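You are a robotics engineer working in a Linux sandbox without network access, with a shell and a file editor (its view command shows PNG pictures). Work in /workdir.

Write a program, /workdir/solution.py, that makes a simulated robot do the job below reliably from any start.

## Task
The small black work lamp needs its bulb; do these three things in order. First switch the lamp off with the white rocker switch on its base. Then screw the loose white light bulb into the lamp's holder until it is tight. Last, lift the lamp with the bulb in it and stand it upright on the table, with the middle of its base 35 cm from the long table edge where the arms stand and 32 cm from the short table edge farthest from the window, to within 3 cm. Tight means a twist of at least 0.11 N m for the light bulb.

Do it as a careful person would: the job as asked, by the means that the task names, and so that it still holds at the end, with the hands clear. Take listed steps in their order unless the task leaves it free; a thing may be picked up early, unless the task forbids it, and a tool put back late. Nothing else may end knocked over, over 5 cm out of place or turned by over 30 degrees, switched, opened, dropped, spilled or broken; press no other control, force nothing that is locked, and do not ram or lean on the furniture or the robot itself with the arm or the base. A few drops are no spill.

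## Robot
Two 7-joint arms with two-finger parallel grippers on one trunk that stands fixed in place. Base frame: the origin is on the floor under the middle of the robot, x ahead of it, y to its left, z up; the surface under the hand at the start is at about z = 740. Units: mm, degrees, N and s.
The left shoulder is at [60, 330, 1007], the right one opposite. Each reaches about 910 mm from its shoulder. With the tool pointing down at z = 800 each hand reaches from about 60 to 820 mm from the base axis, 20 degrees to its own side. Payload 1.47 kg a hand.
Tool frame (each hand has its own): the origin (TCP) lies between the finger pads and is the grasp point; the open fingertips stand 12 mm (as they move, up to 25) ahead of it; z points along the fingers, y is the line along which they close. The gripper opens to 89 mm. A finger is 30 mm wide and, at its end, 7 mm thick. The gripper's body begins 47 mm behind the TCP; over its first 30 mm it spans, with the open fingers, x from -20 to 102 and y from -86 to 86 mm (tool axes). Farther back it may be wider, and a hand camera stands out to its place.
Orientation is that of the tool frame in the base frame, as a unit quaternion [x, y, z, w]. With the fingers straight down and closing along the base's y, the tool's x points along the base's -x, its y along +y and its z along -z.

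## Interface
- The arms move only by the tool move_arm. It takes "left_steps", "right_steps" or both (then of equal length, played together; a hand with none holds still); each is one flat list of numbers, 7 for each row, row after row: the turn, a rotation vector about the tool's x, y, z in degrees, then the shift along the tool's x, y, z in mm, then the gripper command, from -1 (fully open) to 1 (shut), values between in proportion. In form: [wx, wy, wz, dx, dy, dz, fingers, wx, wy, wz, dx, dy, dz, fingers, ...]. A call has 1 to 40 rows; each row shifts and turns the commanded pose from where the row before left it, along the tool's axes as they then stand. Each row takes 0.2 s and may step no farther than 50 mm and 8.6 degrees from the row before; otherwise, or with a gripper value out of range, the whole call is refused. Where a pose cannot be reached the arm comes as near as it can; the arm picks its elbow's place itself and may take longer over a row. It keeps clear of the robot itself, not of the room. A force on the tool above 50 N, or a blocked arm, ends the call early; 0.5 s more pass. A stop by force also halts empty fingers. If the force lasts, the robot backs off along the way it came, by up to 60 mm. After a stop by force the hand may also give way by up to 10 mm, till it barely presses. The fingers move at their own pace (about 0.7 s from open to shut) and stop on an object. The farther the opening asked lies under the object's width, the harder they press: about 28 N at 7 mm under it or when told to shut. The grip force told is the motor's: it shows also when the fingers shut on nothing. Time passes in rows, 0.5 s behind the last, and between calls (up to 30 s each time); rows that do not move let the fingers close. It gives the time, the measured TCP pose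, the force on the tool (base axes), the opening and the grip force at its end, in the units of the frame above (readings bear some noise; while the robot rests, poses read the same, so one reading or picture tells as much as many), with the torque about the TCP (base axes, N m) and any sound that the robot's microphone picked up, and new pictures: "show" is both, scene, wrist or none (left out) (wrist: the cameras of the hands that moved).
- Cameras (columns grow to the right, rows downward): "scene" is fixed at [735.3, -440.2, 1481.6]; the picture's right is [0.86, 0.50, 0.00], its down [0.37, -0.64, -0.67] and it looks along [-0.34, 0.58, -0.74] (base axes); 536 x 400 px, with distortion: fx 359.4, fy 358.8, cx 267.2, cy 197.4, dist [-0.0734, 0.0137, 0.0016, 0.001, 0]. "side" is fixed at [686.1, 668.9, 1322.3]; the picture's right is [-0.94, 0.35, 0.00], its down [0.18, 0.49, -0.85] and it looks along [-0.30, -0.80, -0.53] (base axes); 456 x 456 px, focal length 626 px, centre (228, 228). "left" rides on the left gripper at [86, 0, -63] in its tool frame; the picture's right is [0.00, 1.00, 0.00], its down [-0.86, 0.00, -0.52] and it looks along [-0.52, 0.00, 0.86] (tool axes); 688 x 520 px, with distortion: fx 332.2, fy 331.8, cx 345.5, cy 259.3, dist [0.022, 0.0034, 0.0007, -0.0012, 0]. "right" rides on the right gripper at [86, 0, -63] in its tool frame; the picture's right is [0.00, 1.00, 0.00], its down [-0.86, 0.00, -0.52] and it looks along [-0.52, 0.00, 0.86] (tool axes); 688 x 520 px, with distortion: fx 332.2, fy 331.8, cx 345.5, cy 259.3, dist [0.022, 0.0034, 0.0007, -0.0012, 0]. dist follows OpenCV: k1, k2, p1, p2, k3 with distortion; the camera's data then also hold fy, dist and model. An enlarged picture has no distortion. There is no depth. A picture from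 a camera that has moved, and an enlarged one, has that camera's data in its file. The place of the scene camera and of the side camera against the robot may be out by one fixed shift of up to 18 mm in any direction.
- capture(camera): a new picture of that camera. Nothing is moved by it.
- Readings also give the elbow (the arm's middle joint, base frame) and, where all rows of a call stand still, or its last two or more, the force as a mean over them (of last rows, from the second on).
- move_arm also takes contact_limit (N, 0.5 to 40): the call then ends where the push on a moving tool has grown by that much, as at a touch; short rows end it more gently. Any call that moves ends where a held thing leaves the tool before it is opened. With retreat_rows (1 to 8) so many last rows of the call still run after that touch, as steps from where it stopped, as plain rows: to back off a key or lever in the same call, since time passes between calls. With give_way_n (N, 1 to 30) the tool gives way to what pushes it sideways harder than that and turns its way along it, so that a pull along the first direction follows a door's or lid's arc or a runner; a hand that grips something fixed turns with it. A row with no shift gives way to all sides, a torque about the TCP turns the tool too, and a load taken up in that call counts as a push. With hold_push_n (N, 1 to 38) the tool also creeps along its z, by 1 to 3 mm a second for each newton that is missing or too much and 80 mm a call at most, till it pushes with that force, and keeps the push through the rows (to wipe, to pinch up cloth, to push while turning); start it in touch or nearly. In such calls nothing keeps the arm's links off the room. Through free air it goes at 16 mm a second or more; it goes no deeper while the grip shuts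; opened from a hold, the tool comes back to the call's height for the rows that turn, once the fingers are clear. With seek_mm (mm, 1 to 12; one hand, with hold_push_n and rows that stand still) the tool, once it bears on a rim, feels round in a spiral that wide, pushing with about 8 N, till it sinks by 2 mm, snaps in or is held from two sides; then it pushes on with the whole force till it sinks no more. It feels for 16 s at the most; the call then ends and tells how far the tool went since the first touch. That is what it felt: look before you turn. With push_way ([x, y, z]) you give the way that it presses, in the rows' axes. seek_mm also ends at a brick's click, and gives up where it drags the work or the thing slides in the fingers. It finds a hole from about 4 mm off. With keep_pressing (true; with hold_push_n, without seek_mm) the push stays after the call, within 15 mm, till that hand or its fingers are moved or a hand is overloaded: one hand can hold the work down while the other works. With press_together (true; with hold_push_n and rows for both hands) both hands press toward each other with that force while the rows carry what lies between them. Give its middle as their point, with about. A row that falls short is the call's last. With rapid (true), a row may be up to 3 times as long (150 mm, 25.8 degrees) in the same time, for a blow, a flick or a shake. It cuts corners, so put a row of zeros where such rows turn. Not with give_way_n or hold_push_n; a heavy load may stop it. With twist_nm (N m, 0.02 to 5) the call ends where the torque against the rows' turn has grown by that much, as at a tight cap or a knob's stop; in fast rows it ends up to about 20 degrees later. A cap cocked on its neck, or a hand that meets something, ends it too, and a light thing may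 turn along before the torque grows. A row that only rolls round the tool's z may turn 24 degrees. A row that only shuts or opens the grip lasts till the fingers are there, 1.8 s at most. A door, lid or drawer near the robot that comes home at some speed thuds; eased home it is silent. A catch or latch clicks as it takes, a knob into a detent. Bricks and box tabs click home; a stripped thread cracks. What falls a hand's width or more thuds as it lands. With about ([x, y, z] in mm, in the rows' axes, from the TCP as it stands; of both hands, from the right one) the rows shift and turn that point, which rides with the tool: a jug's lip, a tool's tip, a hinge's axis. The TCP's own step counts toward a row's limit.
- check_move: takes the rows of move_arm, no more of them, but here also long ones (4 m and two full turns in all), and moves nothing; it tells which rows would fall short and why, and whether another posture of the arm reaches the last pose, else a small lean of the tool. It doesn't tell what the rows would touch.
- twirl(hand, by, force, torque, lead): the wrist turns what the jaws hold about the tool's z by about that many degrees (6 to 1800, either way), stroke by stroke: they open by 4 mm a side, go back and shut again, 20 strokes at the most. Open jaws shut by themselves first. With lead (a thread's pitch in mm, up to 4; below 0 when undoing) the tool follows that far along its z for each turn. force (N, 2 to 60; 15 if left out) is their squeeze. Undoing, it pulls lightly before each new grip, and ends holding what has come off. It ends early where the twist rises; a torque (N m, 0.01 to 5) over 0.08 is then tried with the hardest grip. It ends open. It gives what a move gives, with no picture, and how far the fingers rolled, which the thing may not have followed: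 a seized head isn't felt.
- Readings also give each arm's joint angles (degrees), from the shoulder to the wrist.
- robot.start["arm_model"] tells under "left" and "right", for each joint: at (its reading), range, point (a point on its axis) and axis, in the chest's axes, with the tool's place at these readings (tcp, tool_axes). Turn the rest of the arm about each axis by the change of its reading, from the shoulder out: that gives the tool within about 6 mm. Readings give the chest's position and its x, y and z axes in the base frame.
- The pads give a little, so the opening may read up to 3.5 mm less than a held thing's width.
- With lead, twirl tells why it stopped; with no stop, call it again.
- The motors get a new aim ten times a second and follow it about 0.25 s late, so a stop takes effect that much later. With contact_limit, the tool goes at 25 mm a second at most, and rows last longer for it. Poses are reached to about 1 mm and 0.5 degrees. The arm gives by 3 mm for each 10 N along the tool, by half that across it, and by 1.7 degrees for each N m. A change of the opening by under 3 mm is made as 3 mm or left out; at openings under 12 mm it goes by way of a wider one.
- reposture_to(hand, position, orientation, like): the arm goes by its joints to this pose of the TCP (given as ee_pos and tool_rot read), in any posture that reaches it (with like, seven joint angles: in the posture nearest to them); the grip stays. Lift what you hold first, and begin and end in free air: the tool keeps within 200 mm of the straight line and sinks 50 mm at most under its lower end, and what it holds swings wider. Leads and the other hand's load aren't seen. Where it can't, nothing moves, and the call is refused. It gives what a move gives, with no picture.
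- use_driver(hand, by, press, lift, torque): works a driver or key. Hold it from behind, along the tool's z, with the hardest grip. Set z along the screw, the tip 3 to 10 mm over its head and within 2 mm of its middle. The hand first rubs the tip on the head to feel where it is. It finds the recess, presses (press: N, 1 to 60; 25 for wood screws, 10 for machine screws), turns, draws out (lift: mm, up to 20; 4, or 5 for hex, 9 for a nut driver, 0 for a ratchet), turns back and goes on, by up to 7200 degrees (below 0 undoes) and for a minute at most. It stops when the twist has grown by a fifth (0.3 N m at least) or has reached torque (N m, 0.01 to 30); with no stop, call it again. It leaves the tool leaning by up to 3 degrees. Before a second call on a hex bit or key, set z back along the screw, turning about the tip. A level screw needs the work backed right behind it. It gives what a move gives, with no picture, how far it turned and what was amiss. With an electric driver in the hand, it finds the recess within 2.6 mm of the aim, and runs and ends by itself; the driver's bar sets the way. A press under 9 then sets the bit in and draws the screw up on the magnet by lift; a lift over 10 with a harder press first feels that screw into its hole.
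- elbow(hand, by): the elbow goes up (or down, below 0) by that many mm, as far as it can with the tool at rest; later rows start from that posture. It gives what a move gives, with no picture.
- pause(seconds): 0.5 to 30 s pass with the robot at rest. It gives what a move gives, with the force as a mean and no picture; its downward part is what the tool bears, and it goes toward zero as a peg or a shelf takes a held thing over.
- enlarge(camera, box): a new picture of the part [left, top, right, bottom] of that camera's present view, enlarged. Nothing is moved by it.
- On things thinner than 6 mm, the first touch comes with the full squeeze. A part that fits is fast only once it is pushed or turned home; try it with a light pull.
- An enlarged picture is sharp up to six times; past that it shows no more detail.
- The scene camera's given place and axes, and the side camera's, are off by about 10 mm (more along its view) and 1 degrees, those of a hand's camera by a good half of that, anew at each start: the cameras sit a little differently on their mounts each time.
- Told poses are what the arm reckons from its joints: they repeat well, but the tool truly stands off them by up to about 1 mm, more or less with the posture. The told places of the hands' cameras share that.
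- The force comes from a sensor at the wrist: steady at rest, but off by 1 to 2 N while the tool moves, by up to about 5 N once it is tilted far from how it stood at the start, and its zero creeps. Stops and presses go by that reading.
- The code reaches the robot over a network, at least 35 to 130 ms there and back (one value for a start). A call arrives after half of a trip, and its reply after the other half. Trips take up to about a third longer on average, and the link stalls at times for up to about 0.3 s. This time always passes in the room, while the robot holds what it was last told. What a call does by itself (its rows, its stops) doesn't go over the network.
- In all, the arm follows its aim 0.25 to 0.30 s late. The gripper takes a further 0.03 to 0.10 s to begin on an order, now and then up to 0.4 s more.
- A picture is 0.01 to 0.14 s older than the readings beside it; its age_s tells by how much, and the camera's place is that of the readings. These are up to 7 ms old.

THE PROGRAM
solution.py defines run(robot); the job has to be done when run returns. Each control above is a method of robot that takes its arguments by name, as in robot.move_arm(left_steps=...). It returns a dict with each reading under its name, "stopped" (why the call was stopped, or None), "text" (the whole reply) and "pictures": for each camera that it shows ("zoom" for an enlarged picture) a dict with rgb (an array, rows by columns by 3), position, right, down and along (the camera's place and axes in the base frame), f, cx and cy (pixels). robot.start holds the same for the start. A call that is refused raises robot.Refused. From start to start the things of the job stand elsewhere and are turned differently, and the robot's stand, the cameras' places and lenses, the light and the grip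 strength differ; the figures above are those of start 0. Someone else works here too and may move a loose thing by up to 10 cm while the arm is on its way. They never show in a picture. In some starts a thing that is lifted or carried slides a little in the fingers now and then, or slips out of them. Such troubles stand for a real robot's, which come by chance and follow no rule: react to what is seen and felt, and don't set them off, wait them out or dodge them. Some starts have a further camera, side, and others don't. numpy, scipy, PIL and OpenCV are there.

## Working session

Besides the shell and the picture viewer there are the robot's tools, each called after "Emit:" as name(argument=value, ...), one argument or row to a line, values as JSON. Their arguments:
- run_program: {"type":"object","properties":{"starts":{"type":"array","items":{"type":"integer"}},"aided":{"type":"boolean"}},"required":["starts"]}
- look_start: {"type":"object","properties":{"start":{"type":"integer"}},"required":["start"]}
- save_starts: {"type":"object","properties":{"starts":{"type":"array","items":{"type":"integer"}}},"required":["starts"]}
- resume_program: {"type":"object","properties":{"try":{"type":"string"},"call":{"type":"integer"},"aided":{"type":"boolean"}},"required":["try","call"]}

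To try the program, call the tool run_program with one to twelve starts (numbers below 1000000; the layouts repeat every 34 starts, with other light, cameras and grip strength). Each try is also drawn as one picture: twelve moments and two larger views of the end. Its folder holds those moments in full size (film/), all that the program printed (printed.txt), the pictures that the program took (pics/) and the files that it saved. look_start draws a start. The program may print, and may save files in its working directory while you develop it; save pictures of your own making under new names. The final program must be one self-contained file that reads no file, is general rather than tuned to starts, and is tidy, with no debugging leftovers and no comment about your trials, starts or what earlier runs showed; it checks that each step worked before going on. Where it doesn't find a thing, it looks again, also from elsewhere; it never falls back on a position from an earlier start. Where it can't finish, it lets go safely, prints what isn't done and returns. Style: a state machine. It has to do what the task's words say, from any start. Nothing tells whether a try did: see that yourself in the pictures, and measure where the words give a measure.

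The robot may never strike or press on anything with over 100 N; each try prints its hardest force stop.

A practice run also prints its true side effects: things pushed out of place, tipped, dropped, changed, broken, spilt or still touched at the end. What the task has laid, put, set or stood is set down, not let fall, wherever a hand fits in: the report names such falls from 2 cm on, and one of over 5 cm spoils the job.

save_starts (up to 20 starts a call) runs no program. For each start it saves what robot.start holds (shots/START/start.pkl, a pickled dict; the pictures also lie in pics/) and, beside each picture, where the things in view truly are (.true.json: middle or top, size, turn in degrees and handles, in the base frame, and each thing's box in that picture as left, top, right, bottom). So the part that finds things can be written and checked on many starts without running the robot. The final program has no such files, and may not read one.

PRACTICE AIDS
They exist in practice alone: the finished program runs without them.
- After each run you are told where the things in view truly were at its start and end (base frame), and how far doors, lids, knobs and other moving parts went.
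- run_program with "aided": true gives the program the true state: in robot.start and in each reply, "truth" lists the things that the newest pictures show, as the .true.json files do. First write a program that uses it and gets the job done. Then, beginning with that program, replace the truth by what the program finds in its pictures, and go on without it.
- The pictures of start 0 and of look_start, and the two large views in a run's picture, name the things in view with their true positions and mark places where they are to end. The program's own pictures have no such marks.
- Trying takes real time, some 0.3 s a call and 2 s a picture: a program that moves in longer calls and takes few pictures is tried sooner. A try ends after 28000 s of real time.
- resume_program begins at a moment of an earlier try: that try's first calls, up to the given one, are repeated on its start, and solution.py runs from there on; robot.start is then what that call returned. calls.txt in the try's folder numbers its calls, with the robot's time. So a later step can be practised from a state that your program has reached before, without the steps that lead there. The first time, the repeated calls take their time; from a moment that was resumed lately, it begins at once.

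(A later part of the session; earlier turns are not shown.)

```bash
cd /workdir; cat src/a_base.py src/b_view.py src/c_find.py
```

```text
"""Switches the work lamp off, screws its bulb in and stands the lamp at a measured place on the table.

Both hand cameras look at the lamp and the bulb; models of the two are fitted to the pictures, which also
calibrates the cameras. Every motion is first played through on a model of the arm and of the room.
The job itself is the state machine in `Job`. Units are mm, degrees, N and N m, in the base frame.
"""
import itertools
from collections import Counter, namedtuple

import cv2
import numpy as np
from scipy import ndimage
from scipy.optimize import least_squares
from scipy.spatial.transform import Rotation

UP = np.array([0.0, 0.0, 1.0])
TABLE_Z = 740.0
FROM_LONG_EDGE, FROM_SHORT_EDGE = 350.0, 320.0


class Trouble(Exception):
    """A step did not go as planned."""


# ---------------------------------------------------------------- geometry

def unit(v):
    return v / np.linalg.norm(v, axis=-1, keepdims=True)


def turn(vector):
    """Rotation matrix of a rotation vector in radians."""
    return cv2.Rodrigues(np.asarray(vector, float))[0]


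def turn_vector(matrix):
    return cv2.Rodrigues(np.ascontiguousarray(matrix))[0].ravel()


def about_z(degrees):
    return turn([0.0, 0.0, np.radians(degrees)])


def heading(degrees):
    a = np.radians(degrees)
    return np.stack([np.cos(a), np.sin(a), np.zeros_like(a)], -1)


def azimuth(v):
    return np.degrees(np.arctan2(v[..., 1], v[..., 0]))


def wrap(degrees):
    return (degrees + 180.0) % 360.0 - 180.0


def ramp(x, low, high):
    return np.clip((x - low) / (high - low), 0.0, 1.0)


def soften(r):
    """Residuals whose squares give outliers little weight."""
    return np.sign(r) * np.sqrt(np.log1p(r * r))


def on_table(xy, height=0.0):
    return np.array([xy[0], xy[1], TABLE_Z + height])


def leaning(side, lean, roll=0.0):
    """Tool axes with the fingers down and the body leaning toward azimuth `side`, where at roll 0 the camera is."""
    return about_z(side) @ turn([0.0, np.radians(lean), 0.0]) @ np.diag([1.0, -1.0, -1.0]) @ about_z(roll)


class Pose(namedtuple("Pose", "origin axes")):
    def place(self, points):
        return self.origin + points @ self.axes.T

    def local(self, points):
        return (points - self.origin) @ self.axes

    def shifted(self, by):
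        return Pose(self.origin + by, self.axes)

    def turned(self, degrees, centre):
        """This pose turned about the vertical through `centre`."""
        rotation = about_z(degrees)
        return Pose(centre + rotation @ (self.origin - centre), rotation @ self.axes)

    def gap(self, other):
        angle = np.linalg.norm(turn_vector(self.axes.T @ other.axes))
        return np.linalg.norm(other.origin - self.origin), np.degrees(angle)


def path(poses, step, angle):
    """The poses after the first, with more between them so that none is over `step` and `angle` from the last."""
    out = []
    for a, b in zip(poses, poses[1:]):
        count = int(np.ceil(max(*np.divide(a.gap(b), (step, angle)), 0.01)))
        twist = turn_vector(a.axes.T @ b.axes)
        for share in np.arange(1, count + 1) / count:
            out.append(Pose(a.origin + share * (b.origin - a.origin), a.axes @ turn(share * twist)))
    return out


# ---------------------------------------------------------------- pictures

class View:
    """A hand camera's picture without distortion. `mount` is that camera's estimated error (shift, turn)."""

    def __init__(self, picture, mount):
        self.mount = mount
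        self.told_eye = np.array(picture["position"], float)
        self.told_axes = unit(np.array([picture["right"], picture["down"], picture["along"]], float))
        self.f, self.centre = picture["f"], np.array([picture["cx"], picture["cy"]])
        rgb = picture["rgb"]
        if "dist" in picture:
            ideal = np.array([[self.f, 0, self.centre[0]], [0, self.f, self.centre[1]], [0, 0, 1]])
            real = ideal.copy()
            real[1, 1] = picture["fy"]
            maps = cv2.initUndistortRectifyMap(real, np.array(picture["dist"], float), None, ideal, rgb.shape[1::-1], cv2.CV_32F)
            rgb = cv2.remap(rgb, *maps, cv2.INTER_LINEAR, borderMode=cv2.BORDER_REPLICATE)
        self.size = np.array(rgb.shape[1::-1])
        red, green, blue = cv2.split(np.log(cv2.GaussianBlur(rgb.astype(np.float32), (0, 0), 0.8) + 6))
        self.light, self.blueness, self.greenness = (red + green + blue) / 3, blue - red, green - (red + blue) / 2
        wood = (self.blueness < -0.3) & (self.blueness > -0.8) & (self.greenness > 0.04) & (self.light > 4.2)
        if wood.sum() < 500:
            wood = self.blueness <= np.percentile(self.blueness, 20)
        self.light -= np.median(self.light[wood])
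        self.blueness -= np.percentile(self.blueness[wood], 40)
        self.greenness -= np.median(self.greenness[wood])

    def camera(self, mount=None):
        mount = self.mount if mount is None else mount
        return self.told_eye + mount[:3] @ self.told_axes, turn(mount[3:]) @ self.told_axes

    @property
    def eye(self):
        return self.camera()[0]

    def project(self, points, mount=None):
        eye, axes = self.camera(mount)
        local = (points - eye) @ axes.T
        return self.centre + self.f * local[..., :2] / np.maximum(local[..., 2:], 1e-3)

    def pixels(self, image, uv, outside=0.0):
        flat = np.clip(uv.reshape(-1, 2), -9, 9999).astype(np.float32)
        padded = np.concatenate([flat, np.zeros((-len(flat) % 1024, 2), np.float32)]).reshape(-1, 1024, 2)
        values = cv2.remap(image, padded, None, cv2.INTER_LINEAR, borderValue=(outside,) * 3)
        return values.reshape((-1,) + image.shape[2:])[:len(flat)].reshape(uv.shape[:-1] + image.shape[2:])

    def sample(self, image, points, outside=0.0):
        return self.pixels(image, self.project(points), outside)

    @property
    def pale(self):
        return ramp(self.blueness, 0.10, 0.24) * ramp(self.light, -0.55, -0.3)

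    @property
    def dark(self):
        return ramp(-self.light, 0.35, 0.7) * ramp(self.blueness, 0.05, 0.2)

    @property
    def ground(self):
        """Where the picture shows bare wood or carpet."""
        return (np.abs(self.blueness) < 0.19) & (np.abs(self.greenness + 0.02) < 0.07) & (self.light > -0.9)


GRID_X, GRID_Y = np.arange(200.0, 900.0, 4.0), np.arange(-500.0, 500.0, 4.0)
GRID = np.stack(np.meshgrid(GRID_X, GRID_Y, [TABLE_Z], indexing="ij"), -1)[:, :, 0]


def lamp_likeness(view, feet, with_bulb):
    """How much the picture looks as if the lamp stood at each of `feet`."""
    near = unit((view.eye - feet) * [1, 1, 0])
    side = np.cross(UP, near)

    def mean(image, spots):
        return np.mean([view.sample(image, feet + a * near + b * side + c * UP) for a, b, c in spots], axis=0)

    arc = np.radians([-100, -65, -30, 0, 30, 65, 100])
    dark, pale = view.dark, view.pale
    base = mean(dark, [(31 * np.cos(a), 31 * np.sin(a), 13) for a in arc])
    around = mean(dark, [(47 * np.cos(a), 47 * np.sin(a), 0) for a in arc])
    if with_bulb:
        return np.sqrt(np.clip(base - around, 0, 1) * globe_likeness(view, feet + SEATED * UP))
    holder = mean(pale, [(0, -15, 101), (0, 15, 101), (15, 0, 101), (-15, 0, 101), (18, 0, 90), (18, 0, 75), (18, 0, 60)])
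    beside = mean(pale, [(0, s * 26, h) for s in (-1, 1) for h in (65, 85, 101)])
    return np.sqrt(np.clip(base - around, 0, 1) * np.clip(holder - beside, 0, 1))


def globe_likeness(view, centres):
    """How much the picture looks as if the bulb's globe were at each of `centres`."""
    sight = unit(centres - view.eye)
    a = unit(np.cross(sight, [0.6, 0.8, 0.0]))
    b = np.cross(sight, a)
    pale = view.pale * ramp(view.light, -0.3, -0.05)

    def ring(radius, count):
        angles = np.arange(count) * 2 * np.pi / count
        return np.array([view.sample(pale, centres + radius * (np.cos(t) * a + np.sin(t) * b)) for t in angles])

    rim = ring(21, 12)
    return np.clip(rim - ring(33, 12), 0, 1).mean(0) * ring(11, 6).mean(0)


def best_place(maps):
    """The grid cell on which most pictures agree, each allowed a small camera error, and its mean likeness."""
    spread = np.sort([ndimage.maximum_filter(m, 5) for m in maps], axis=0)[::-1]
    agreed = spread[:max(2, (2 * len(maps) + 2) // 3)].mean(0)
    cell = np.unravel_index(np.argmax(agreed + 0.3 * ndimage.gaussian_filter(np.mean(maps, 0), 1.5)), agreed.shape)
    return GRID[cell], agreed[cell]
```

```bash
cd /workdir; cat src/d_fit.py src/e_rocker.py src/f_room.py
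```

```text
class Shape:
    """A solid of revolution: its outline (height, radius), its crisp circles, and a globe round the origin.

    `flanks` are the ranges of height over which its sides show as edges; `marks` are two heights on its axis.
    """

    def __init__(self, outline, circles, flanks, marks, globe=0.0):
        self.heights, self.radii = np.array(outline, float).T
        self.circles, self.flanks, self.globe = circles, flanks, globe
        self.marks = np.outer(marks, UP)
        height, radius = np.mgrid[-150:200, 0:150]
        self.field = ndimage.distance_transform_edt((radius > self.radius(height)) & (np.hypot(height, radius) >= globe))
        rings = [*outline, *((globe * np.sin(a), globe * np.cos(a)) for a in np.radians([0, 45, 85]) if globe)]
        self.hull = np.concatenate([r * heading(np.arange(0, 360, 30.0)) + h * UP for h, r in rings])

    def radius(self, height):
        return np.interp(height, self.heights, self.radii, left=-1, right=-1)

    def distance(self, points):
        cells = [points[..., 2] + 150, np.hypot(points[..., 0], points[..., 1])]
        return ndimage.map_coordinates(self.field, cells, order=1, mode="nearest")

    def hides(self, points, eye):
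        ray = points[..., None, :] + np.arange(2.0, 130.0, 2.0)[:, None] * unit(eye - points)[..., None, :]
        inside = np.hypot(ray[..., 0], ray[..., 1]) < self.radius(ray[..., 2]) - 0.7
        return (inside | (np.linalg.norm(ray, axis=-1) < self.globe - 0.7)).any(-1)

    def contour(self, eye):
        """Points and tangents of the edges that are seen from `eye`, all in the solid's own frame."""
        points, tangents = [], []
        for height, radius in self.circles:
            out = heading(np.linspace(0, 360, int(20 + radius), endpoint=False))
            points.append(radius * out + height * UP)
            tangents.append(np.cross(UP, out))
        for low, high in self.flanks:
            height = np.arange(low, high, 2.5)
            radius = self.radius(height)
            slope = self.radius(height + 0.5) - self.radius(height - 0.5)
            cosine = (radius + slope * (eye[2] - height)) / np.hypot(*eye[:2])
            seen = np.abs(cosine) < 1
            for sign in (-1, 1):
                out = heading(azimuth(eye) + sign * np.degrees(np.arccos(cosine[seen])))
                points.append(radius[seen, None] * out + height[seen, None] * UP)
                tangents.append(unit(slope[seen, None] * out + UP))
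        if self.globe:
            sight, share = unit(eye), self.globe / np.linalg.norm(eye)
            a = unit(np.cross(sight, [0.6, 0.8, 0.0]))
            out = heading(np.arange(0, 360, 6.0)) @ np.array([a, np.cross(sight, a), sight])
            rim = self.globe * (share * sight + np.sqrt(1 - share ** 2) * out)
            free = (rim[:, 2] > self.heights[-1]) & ~self.hides(rim, 2 * rim - eye)
            points.append(rim[free])
            tangents.append(np.cross(sight, out[free]))
        points, tangents = np.concatenate(points), np.concatenate(tangents)
        seen = ~self.hides(points, eye)
        return points[seen], tangents[seen]


RIM_HEIGHT, CAP_DEPTH, GLOBE_RADIUS = 101.0, 78.3, 26.9
INSERTED, SEATED, PITCH = 161.5, 154.3, 3.6
LAMP = Shape([(0, 38.5), (13, 38.5), (16, 5), (53.4, 5), (53.5, 18.3), (RIM_HEIGHT, 18.3)], flanks=[(56, 99)],
             circles=[(RIM_HEIGHT, 18.35), (RIM_HEIGHT, 13.5), (53.5, 18.3), (1, 38.5), (12.7, 38.5)], marks=(10, RIM_HEIGHT))
BULB = Shape([(-CAP_DEPTH, 12.0), (-53.1, 12.5), (-44, 13.8), (-34, 18.2), (-29, 19.8), (-15, 22.3)], globe=GLOBE_RADIUS,
             flanks=[(-71, -54), (-52, -18)], circles=[(-53.1, 12.4), (-72.7, 12.0)], marks=(0, -60))


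class Thing:
    """A shape at rest in one place, and what the cameras saw of it there."""

    def __init__(self, shape, pose):
        self.shape, self.pose, self.sightings = shape, pose, []

    @property
    def hull(self):
        return self.pose.place(self.shape.hull)

    def distance(self, points):
        return self.shape.distance(self.pose.local(points))

    def hides(self, points, eye):
        return self.shape.hides(self.pose.local(points), self.pose.local(eye))

    def add(self, fit):
        eye, axes = fit.view.camera()
        self.sightings.append((fit.view, (fit.pose.place(self.shape.marks) - eye) @ axes.T))


class Fit:
    """A shape laid onto the edges of one picture.

    It is sought within `search` mm of the guessed poses and may tilt by about `tilt` degrees; the things in
    `screens` may hide parts of it. `support` is the share of its contour on which an edge was found.
    """

    def __init__(self, view, shape, guesses, search, tilt=1.0, screens=()):
        self.view, self.shape, self.screens = view, shape, screens
        self.scale = view.f / np.linalg.norm(guesses[0].origin - view.eye)
        blurred = cv2.GaussianBlur(np.dstack([view.light, 1.5 * view.blueness]), (0, 0), max(0.25 * self.scale, 0.5))
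        self.slopes = [cv2.Sobel(blurred, cv2.CV_32F, *order) * self.scale / 8 for order in ((1, 0), (0, 1))]
        self.pose = guess = max((self.slide(guess, search) for guess in guesses), key=lambda found: found[0])[1]
        for reach in (3.0, 2.0, 1.2, 1.0):
            self.snap(reach)
            self.settle(guess, tilt)
        self.support = np.sum(np.abs(self.misses(self.pose)) < 0.5) / max(self.count, 50)

    def trace(self, pose):
        """The contour's points in sight, their pixels and its normals there."""
        points, tangents = self.shape.contour(pose.local(self.view.eye))
        uv = self.view.project(pose.place(points))
        along = unit(self.view.project(pose.place(points + 0.1 * tangents)) - uv + 1e-9)
        seen = np.all((uv > 3) & (uv < self.view.size - 4), axis=1)
        for thing in self.screens:
            seen &= ~thing.hides(pose.place(points), self.view.eye)
        return points[seen], uv[seen], along[seen, ::-1] * [1, -1]

    def strength(self, uv, normals):
        across = sum(self.view.pixels(self.slopes[k], uv) * normals[..., k, None] for k in (0, 1))
        return np.linalg.norm(across, axis=-1)

    def slide(self, guess, search):
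        steps = np.arange(-search, search + 0.1, 0.6)
        shifts = np.stack(np.meshgrid(steps, steps), -1).reshape(-1, 1, 2) * self.scale
        eye, axes = self.view.camera()
        best = -1.0, guess
        for depth in np.arange(-(search // 5), search // 5 + 1) * 5.0:
            pose = guess.shifted(depth * unit(guess.origin - eye))
            _, uv, normals = self.trace(pose)
            score = np.tanh(self.strength(uv + shifts, normals) / 0.15).sum(1) / max(len(uv), 50)
            if score.max() > best[0]:
                shift = shifts[score.argmax(), 0] @ axes[:2] * ((pose.origin - eye) @ axes[2]) / self.view.f
                best = score.max(), pose.shifted(shift)
        return best

    def snap(self, reach):
        points, uv, normals = self.trace(self.pose)
        offsets = np.arange(-reach, reach + 0.01, 0.1)
        line = uv[:, None] + self.scale * offsets[:, None] * normals[:, None]
        strength = self.strength(line, normals[:, None])
        peak = np.argmax(strength * np.exp(-(offsets / reach) ** 2), axis=1)
        rows = np.arange(len(uv))
        for _ in range(4):
            around = np.clip(peak[:, None] + [-1, 0, 1], 0, len(offsets) - 1)
            peak = around[rows, strength[rows[:, None], around].argmax(1)]
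        good = (strength[rows, peak] > 0.05) & (peak > 0) & (peak < len(offsets) - 1)
        self.count = len(uv)
        self.points, self.normals, self.edges = points[good], normals[good], line[rows, peak][good]

    def misses(self, pose):
        """How far, in mm, the edges found lie from the shape at that pose."""
        return np.sum((self.view.project(pose.place(self.points)) - self.edges) * self.normals, axis=1) / self.scale

    def settle(self, guess, tilt):
        def moved(x):
            return Pose(self.pose.origin + x[:3], turn(np.radians(x[3:])) @ self.pose.axes)

        def residuals(x):
            pose = moved(x)
            drift = np.degrees(turn_vector(pose.axes @ guess.axes.T))
            return np.r_[soften(self.misses(pose) / 0.3), (pose.origin - guess.origin) / 5, drift / tilt]

        self.pose = moved(least_squares(residuals, np.zeros(6), max_nfev=15).x)


def calibrate(mounts, things):
    """Finds the cameras' mounting errors and the things' places that agree best with all sightings."""
    usual = np.array([4, 4, 10, 0.008, 0.008, 0.008])
    split = 6 * len(mounts)

    def residuals(x):
        trial = {id(mount): error * usual for mount, error in zip(mounts, x[:split].reshape(-1, 6))}
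        out = [x[:split]]
        for thing, shift in zip(things, x[split:].reshape(-1, 2)):
            marks = thing.pose.place(thing.shape.marks) + np.r_[shift, 0]
            for view, seen in thing.sightings:
                eye, axes = view.camera(trial[id(view.mount)])
                out.append(2 * soften((((marks - eye) @ axes.T - seen) / [1.0, 1.0, 2.0]).ravel()))
        return np.concatenate(out)

    x = least_squares(residuals, np.r_[np.ravel(np.divide(mounts, usual)), np.zeros(2 * len(things))], max_nfev=60).x
    for mount, error in zip(mounts, x[:split].reshape(-1, 6)):
        mount[:] = error * usual
    for thing, shift in zip(things, x[split:].reshape(-1, 2)):
        thing.pose = thing.pose.shifted(np.r_[shift, 0])


ROCKER_PIVOT = np.array([24.7, 2.1, 17.4])
ROCKER_HALF = np.array([9.65, 6.6])
ROCKER_TOP = 4.4
ROCKER_ON, ROCKER_OFF = 1.5, -18.5


def on_rocker(xy, tilt):
    """Points of the rocker's face, whose outer end is raised by `tilt` degrees, in the frame of the lamp's base."""
    return ROCKER_PIVOT + np.c_[xy, np.full(len(xy), ROCKER_TOP)] @ turn([0.0, -np.radians(tilt), 0.0]).T


def in_picture(fit, points, yaws):
    """Pixels of points on the lamp's base, turned by each of `yaws`, and whether the holder leaves them in sight."""
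    turned = np.array([points @ about_z(yaw).T for yaw in yaws])
    return fit.view.project(fit.pose.place(turned)), ~LAMP.hides(turned, fit.pose.local(fit.view.eye))


ROCKER_PATCH = on_rocker(np.array([(a, b) for a in (-7, -2.5, 2.5, 7) for b in (-4.5, 0, 4.5)]), 0)


def rocker_yaw(fits):
    """The lamp's turn at which a white patch lies where its rocker is, and how much of that patch was seen."""
    yaws = np.arange(0.0, 360.0, 3.0)
    score = np.zeros(len(yaws))
    for fit in fits:
        uv, seen = in_picture(fit, ROCKER_PATCH, yaws)
        white = ramp(fit.view.blueness, 0.1, 0.2) * ramp(fit.view.light, -0.3, -0.1)
        score += np.mean(seen * (2 * fit.view.pixels(white, uv) - 1), axis=1)
    score = ndimage.gaussian_filter1d(score, 1.5, mode="wrap")
    return yaws[score.argmax()], score.max()


def rocker_match(fit, yaws, tilts):
    """How well the outline of the rocker's face fits one picture, for each tilt and each turn of the lamp."""
    view = fit.view
    uv, seen = in_picture(fit, ROCKER_PATCH, [np.mean(yaws)])
    if seen.mean() < 0.3:
        return np.zeros((len(tilts), len(yaws)))
    light, blueness = (np.median(view.pixels(image, uv[seen])) for image in (view.light, view.blueness))
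    face = ramp(view.light - light, -0.2, -0.06) * ramp(view.blueness - blueness, -0.16, -0.06)
    corners = np.array([(1, 1), (-1, 1), (-1, -1), (1, -1), (1, 1)]) * ROCKER_HALF
    rim = np.concatenate([np.linspace(a, b, 12)[1:-1] for a, b in zip(corners, corners[1:])])
    outward = np.repeat([(0, 1), (-1, 0), (0, -1), (1, 0)], 10, axis=0)
    slack = np.array(list(itertools.product((-0.6, 0, 0.6), repeat=2)))[:, None, None] * fit.scale
    table = []
    for tilt in tilts:
        score = 0.0
        for margin in (0.4, 1.0):
            inner, _ = in_picture(fit, on_rocker(rim - margin * outward, tilt), yaws)
            outer, seen = in_picture(fit, on_rocker(rim + margin * outward, tilt), yaws)
            score = score + np.mean(seen * (view.pixels(face, inner + slack) - view.pixels(face, outer + slack)), -1) / 2
        table.append(score.max(0))
    return np.array(table)


def read_rocker(fits):
    """The lamp's turn, and by how much "off" fits better than "on"; None if too little of the rocker was seen."""
    yaw, amount = rocker_yaw(fits)
    if amount < 0.6:
        return None
    yaws = yaw + np.arange(-12, 12.1, 1.0)
    on, off = sum(rocker_match(fit, yaws, (ROCKER_ON, ROCKER_OFF)) for fit in fits)
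    return yaws[np.maximum(on, off).argmax()], off.max() - on.max()


def table_edge(views, outward, stretch, span):
    """The table's straight edge that faces azimuth `outward`, as (normal, distance), or None."""
    distances = np.arange(*span, 2.0)
    normals = heading(outward + np.arange(-8, 8.1, 0.25))
    scores = []
    for normal in normals:
        points = distances[:, None, None] * normal + np.linspace(*stretch, 40)[:, None] * np.cross(UP, normal) + TABLE_Z * UP
        votes = 0.0
        for view in views:
            inner, outer = (view.sample(view.light, points + d * normal, np.nan) for d in (-3, 3))
            step = ndimage.gaussian_filter1d(np.nan_to_num(inner - outer), 1.0, axis=0)
            wood = (np.abs(view.sample(view.blueness, points - 4 * normal)) < 0.19) & (inner > -0.3)
            votes = votes + (wood & (step > 0.08) & (step == ndimage.maximum_filter1d(step, 7, axis=0)))
        scores.append(np.minimum(ndimage.convolve1d(votes, [0.3, 0.7, 1.0, 0.7, 0.3], axis=0), 1).mean(1))
    best = np.argmax(np.max(scores, axis=1))
    score = scores[best]
    if score.max() < 0.35:
        return None
    first = np.argmax(score > 0.6 * score.max())
    return normals[best, :2], distances[first + score[first:first + 5].argmax()]


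class Room:
    """Distances to the bulky things on the table; space counts as taken until a picture shows it empty."""

    CELL = 6.0
    LOW = np.array([120.0, -620.0, TABLE_Z])

    def __init__(self, shoulders):
        self.cells = self.LOW + self.CELL * np.moveaxis(np.indices((140, 207, 80)), 0, -1)
        self.levels = self.cells[:, :, :40:2]
        self.ceiling = np.where(np.min([self.span(s) for s in shoulders], axis=0) < 560, TABLE_Z + 140, 2000.0)
        self.views, self.field = [], None

    def span(self, point):
        return np.linalg.norm(self.cells[:, :, 0, :2] - point[:2], axis=-1)

    def add(self, view):
        ground = cv2.erode(cv2.medianBlur(view.ground.astype(np.uint8), 5), np.ones((3, 3), np.uint8))
        self.views.append((view, ground.astype(np.float32)))
        self.field = None

    def leave_out(self, centre, radius):
        """Takes a thing that is modelled by itself out of the map."""
        self.ceiling[self.span(centre) < radius] = TABLE_Z
        self.field = None

    def distance(self, points):
        if self.field is None:
            free = np.any([view.sample(ground, self.levels) > 0.9 for view, ground in self.views], axis=0)
            airy = ndimage.minimum_filter1d(free, 3, axis=2, origin=-1)
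            z = self.levels[..., 2]
            tops = airy & ~np.pad(airy, ((0, 0), (0, 0), (1, 0)))[:, :, :-1] & (z < TABLE_Z + 140)
            heights = np.maximum(np.where(airy, z, np.inf).min(2), np.where(tops, z, 0).max(2))
            self.heights = ndimage.grey_opening(np.minimum(heights, self.ceiling), size=(5, 5))
            self.field = self.CELL * ndimage.distance_transform_edt(self.cells[..., 2] > self.heights[..., None] - self.CELL)
        cells = np.moveaxis((points - self.LOW) / self.CELL, -1, 0)
        return ndimage.map_coordinates(self.field, cells, order=1, mode="nearest")
```

```bash
cd /workdir; cat src/g_arm.py src/h_plan.py
```

```text
# ---------------------------------------------------------------- the arms

OPEN, AJAR, SHUT = 89.0, 72.0, 0.0
CAMERA_PLACE = np.array([86.0, 0.0, -63.0])
CAMERA_AXES = unit(np.array([[0.0, 1.0, 0.0], [-0.855, 0.0, -0.518], [-0.518, 0.0, 0.855]]))
CAMERA_DIP = 58.8


def fingertip_reach(width):
    return np.interp(width, [35, 54, 71, 89], [24.5, 22.0, 18.5, 12.0])


def gripper_points(width):
    """Points all over the gripper, its camera and the wrist, in the tool frame."""
    tip, pad = fingertip_reach(width), width / 2
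    boxes = [(-15, 15, pad, pad + 6.5, tip - 40, tip, 10), (-8, 8, pad + 6, pad + 13, tip - 50, tip - 8, 10),
             (-14, 14, pad + 6, pad + 27, -46, -20, 14), (-14, 14, 30, 50 + 0.41 * width, -68, -33, 14),
             (-25, 25, 0, 50, -80, -46, 13), (-35, 35, 0, 50, -150, -80, 25), (-55, -32, 0, 15, -118, -78, 20),
             (70, 108, 0, 15, -100, -62, 13), (37, 80, 0, 13, -125, -90, 22), (-35, 35, 0, 35, -290, -150, 35)]
    half = np.concatenate([list(itertools.product(*(np.linspace(a, b, int(np.ceil((b - a) / box[6])) + 1)
                                                    for a, b in zip(box[0:6:2], box[1:6:2])))) for box in boxes])
    return np.unique(np.r_[half, half * [1, -1, 1]], axis=0)


class Arm:
    """One arm: its readings, its motions, and a model of its joints that tells where a motion will take them."""

    def __init__(self, robot, readings, side):
        self.robot, self.readings, self.side = robot, readings, side
        self.opening = OPEN
        self.mount = np.zeros(6)
        model = readings["arm_model"][side]
        chest = Pose(np.array(readings["chest position"]), np.array(readings["chest axes"]).T)
        self.rest, self.limits = np.radians(model["at"]), np.radians(model["range"]).T
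        self.pivots, self.hinges = chest.place(np.array(model["point"])), unit(np.array(model["axis"]) @ chest.axes.T)
        self.rest_pose = Pose(chest.place(np.array(model["tcp"])), self.pose.axes)
        self.shoulder = self.pivots[0]

    def read(self, name):
        return np.array(self.readings[f"{self.side}_{name}"], float)

    @property
    def pose(self):
        return Pose(self.read("ee_pos"), Rotation.from_quat(self.read("tool_rot")).as_matrix())

    @property
    def joints(self):
        return np.radians(self.read("joint angles"))

    def forward(self, joints):
        """The tool's pose, and a point and the axis of each joint."""
        rotation, shift = np.eye(3), np.zeros(3)
        pivots, hinges = np.empty((7, 3)), np.empty((7, 3))
        for k in range(7):
            pivots[k], hinges[k] = rotation @ self.pivots[k] + shift, rotation @ self.hinges[k]
            rotation = rotation @ turn(self.hinges[k] * (joints[k] - self.rest[k]))
            shift = pivots[k] - rotation @ self.pivots[k]
        return Pose(rotation @ self.rest_pose.origin + shift, rotation @ self.rest_pose.axes), pivots, hinges

    def solve(self, joints, goal, swivel=None):
        """The least change of `joints` that reaches the nearby pose `goal`; `swivel` draws the third joint that way."""
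        for _ in range(2 if swivel is None else 4):
            pose, pivots, hinges = self.forward(joints)
            jacobian = np.vstack([np.cross(hinges, pose.origin - pivots).T / 300, hinges.T])
            error = np.r_[(goal.origin - pose.origin) / 300, turn_vector(goal.axes @ pose.axes.T)]
            drift = np.zeros(7)
            if swivel is not None:
                drift[2] = np.clip(np.radians(swivel) - joints[2], -0.15, 0.15)
            step = np.linalg.solve(jacobian @ jacobian.T + 1e-4 * np.eye(6), error - jacobian @ drift)
            joints = joints + drift + jacobian.T @ step
        return joints

    def follow(self, joints, poses):
        """The postures that the arm goes through along `poses`, or None where it can't do so with ease."""
        postures = []
        for pose in poses:
            before, joints = joints, self.solve(joints, pose)
            room = np.minimum(joints - self.limits[0], self.limits[1] - joints)
            room_before = np.minimum(before - self.limits[0], self.limits[1] - before)
            cramped = (room < np.radians(4)) & (room < room_before)
            if cramped.any() or np.abs(joints - before).max() > np.radians(22) or joints[3] < np.radians(40):
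                return None
            postures.append(joints)
        return postures

    def postures(self, goal):
        """Elbow-up postures that reach `goal`."""
        for swivel in (0, -30, 30):
            joints = self.rest
            for pose in path([self.rest_pose, goal], 40, 12) + [goal]:
                joints = self.solve(joints, pose, swivel)
            joints = self.solve(joints, goal)
            joints[::2] = np.radians(wrap(np.degrees(joints[::2])))
            if max(self.forward(joints)[0].gap(goal)) < 1:
                yield joints

    def call(self, control, **arguments):
        reply = getattr(self.robot, control)(**arguments)
        self.readings.update({name: value for name, value in reply.items() if name.startswith(("left_", "right_"))})
        return reply

    def rows(self, poses, step=40.0, angle=8.0):
        poses = [self.pose] + path([self.pose, *poses], step, angle)
        fingers = 1 - 2 * self.opening / OPEN
        return [[*np.degrees(turn_vector(a.axes.T @ b.axes)), *a.local(b.origin), fingers] for a, b in zip(poses, poses[1:])]

    def move(self, poses, step=40.0, angle=8.0, **stops):
        """Goes through `poses` in straight lines; gives the reason if the motion was stopped."""
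        rows = self.rows(poses, step, angle)
        for k in range(0, len(rows), 40):
            steps = {f"{self.side}_steps": np.ravel(rows[k:k + 40]).tolist()}
            stopped = self.call("move_arm", **steps, **stops)["stopped"]
            if stopped:
                return stopped
        return None

    def go(self, poses, step=40.0, angle=8.0):
        """A motion through free air, which has to arrive."""
        stopped = self.move(poses, step, angle)
        distance, angle = self.pose.gap(poses[-1])
        if stopped or distance > 12 or angle > 5:
            raise Trouble(f"the {self.side} hand did not get there ({stopped or 'out of reach'})")

    def settle(self, goal):
        for _ in range(2):
            distance, angle = self.pose.gap(goal)
            if distance > 0.4 or angle > 0.4:
                self.go([goal], 10, 4)

    def grip(self, opening):
        self.opening = opening
        self.move([self.pose])
        return float(self.read("width"))

    def reposture(self, pose, joints):
        self.call("reposture_to", hand=self.side, position=pose.origin.tolist(), like=np.degrees(joints).tolist(),
                  orientation=Rotation.from_matrix(pose.axes).as_quat().tolist())
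        if self.pose.gap(pose)[0] > 12:
            raise Trouble(f"the {self.side} arm did not change its posture")

    def wrench(self):
        """The force and the torque on the tool at rest."""
        self.call("pause", seconds=0.5)
        return self.read("force"), self.read("ft_torque")

    def view(self, points=None):
        """A picture of the hand's camera: all of it, or enlarged round `points`."""
        if points is None:
            return View(self.call("capture", camera=self.side)["pictures"][self.side], self.mount)
        picture = self.readings["pictures"][self.side]
        local = (self.pose.local(points) - CAMERA_PLACE) @ CAMERA_AXES.T - self.mount[:3]
        uv = picture["f"] * local[:, :2] / np.maximum(local[:, 2:], 1.0) + [picture["cx"], picture["cy"]]
        size = np.array(picture["rgb"].shape[1::-1])
        extent = size * min(1.0, np.max((np.ptp(uv, axis=0) + 50) / size))
        corner = np.clip((uv.min(0) + uv.max(0) - extent) / 2, 0, size - extent)
        box = np.r_[corner, corner + extent].astype(int).tolist()
        return View(self.call("enlarge", camera=self.side, box=box)["pictures"]["zoom"], self.mount)


# ---------------------------------------------------------------- planning

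Option = namedtuple("Option", "arm poses detail", defaults=[None])


class Planner:
    """Picks among ways of doing a step and brings a hand there, clear of the room and of the things in `things`."""

    def __init__(self, arms):
        self.arms = arms
        self.room = Room([arm.shoulder for arm in arms])
        self.things = {}
        self.load = np.zeros((0, 3))
        self.working = set(arms)

    def gaps(self, poses, points):
        """For each pose, how near these points of the tool come to the room, to the things and to the table."""
        placed = np.array([pose.place(points) for pose in poses])
        near = [thing.distance(placed).min(1) for thing in self.things.values()] + [np.full(len(poses), 150.0)]
        return self.room.distance(placed).min(1), np.min(near, axis=0), placed[..., 2].min(1) - TABLE_Z

    def clear(self, poses, points, margins):
        return all(gap.min() >= margin for gap, margin in zip(self.gaps(poses, points), margins))

    def arm_clear(self, arm, postures, margin=8):
        forearms = np.array([np.linspace(*arm.forward(joints)[1][3:5], 4)[1:] for joints in postures[::2]])
        gaps = [self.room.distance(forearms), forearms[..., 2] - TABLE_Z, *(t.distance(forearms) for t in self.things.values())]
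        return np.min(gaps) > 55 + margin

    def passage(self, arm, joints, poses, points):
        """The postures along a way through free air, or None if it is not clear or not in reach."""
        steps = path(poses, 20, 8)
        ends = self.gaps([poses[0], poses[-1]], points)
        margins = [min(wanted, gap.min() - 2) for wanted, gap in zip((25, 20, 20), ends)]
        postures = self.clear(steps, points, margins) and arm.follow(joints, steps)
        return postures if postures and self.arm_clear(arm, postures) else None

    @staticmethod
    def raised(pose):
        return pose.shifted(max(TABLE_Z + 250 - pose.origin[2], 0) * UP)

    @staticmethod
    def drawn_in(arm, pose):
        out = (pose.origin - arm.shoulder) * [1, 1, 0]
        return Pose(on_table(arm.shoulder + 420 * unit(out), 310), pose.axes)

    def ways_out(self, arm, pose):
        """Ways from `pose` to the free air in front of the shoulder."""
        back = pose.shifted(-70 * pose.axes[:, 2])
        inward = self.drawn_in(arm, pose)
        return [[self.raised(pose), inward], [back, self.raised(back), inward], [inward]]

    def can_work(self, option, joints):
        postures = option.arm.follow(joints, path(option.poses[:1] + option.poses, 20, 8))
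        return bool(postures) and self.arm_clear(option.arm, postures)

    def direct_way(self, option, points):
        arm, goal = option.arm, option.poses[0]
        start = arm.pose
        for way in ([goal], [self.raised(start), self.raised(goal), goal]):
            postures = self.passage(arm, arm.joints, [start, *way], points)
            if postures and self.can_work(option, postures[-1]):
                return way
        return None

    def fresh_way(self, option, points):
        """A posture in free air and the way on from it, planned backward from the work."""
        arm, goal = option.arm, option.poses[0]
        for joints in arm.postures(goal):
            if self.can_work(option, joints):
                for way in self.ways_out(arm, goal):
                    postures = self.passage(arm, joints, [goal, *way], points)
                    if postures:
                        return postures[-1], way[::-1] + [goal]
        return None

    def withdraw(self, arm, points, step=40.0):
        ways = self.ways_out(arm, arm.pose)
        stopped = arm.move(next((w for w in ways if self.passage(arm, arm.joints, [arm.pose, *w], points)), ways[0]), step)
        if stopped:
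            raise Trouble(f"the {arm.side} hand could not withdraw ({stopped})")

    def park(self, arm):
        if arm in self.working:
            self.withdraw(arm, gripper_points(arm.opening))
            swing = np.sign(arm.shoulder[1]) * 15 - azimuth(arm.pose.origin - arm.shoulder)
            arm.move([arm.pose.turned(share * swing, arm.shoulder) for share in (0.25, 0.5, 0.75, 1)])
            self.working.remove(arm)

    def approach(self, options, opening, margins=(10, 4, 6), alone=True, step=40.0):
        """Brings a hand to the first pose of the first option that it can carry out, and gives that option."""
        gripper = gripper_points(opening)
        points = np.r_[gripper, self.load]
        clear = (o for o in options if self.clear(path(o.poses[:1] + o.poses, 20, 15), gripper, margins))
        first = list(itertools.islice(clear, 8))
        direct = ((o, None, self.direct_way(o, points)) for o in first)
        fresh = ((o, *(self.fresh_way(o, points) or (None, None))) for o in itertools.chain(first, clear))
        for option, joints, way in itertools.chain(direct, fresh):
            if way:
                arm = option.arm
                for other in self.arms:
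                    if alone and other is not arm:
                        self.park(other)
                self.working.add(arm)
                if joints is not None:
                    self.withdraw(arm, points, step)
                    arm.reposture(way.pop(0), joints)
                if not len(self.load):
                    arm.opening = opening
                arm.go(way, step)
                return option
        raise Trouble("no clear way was found")
```

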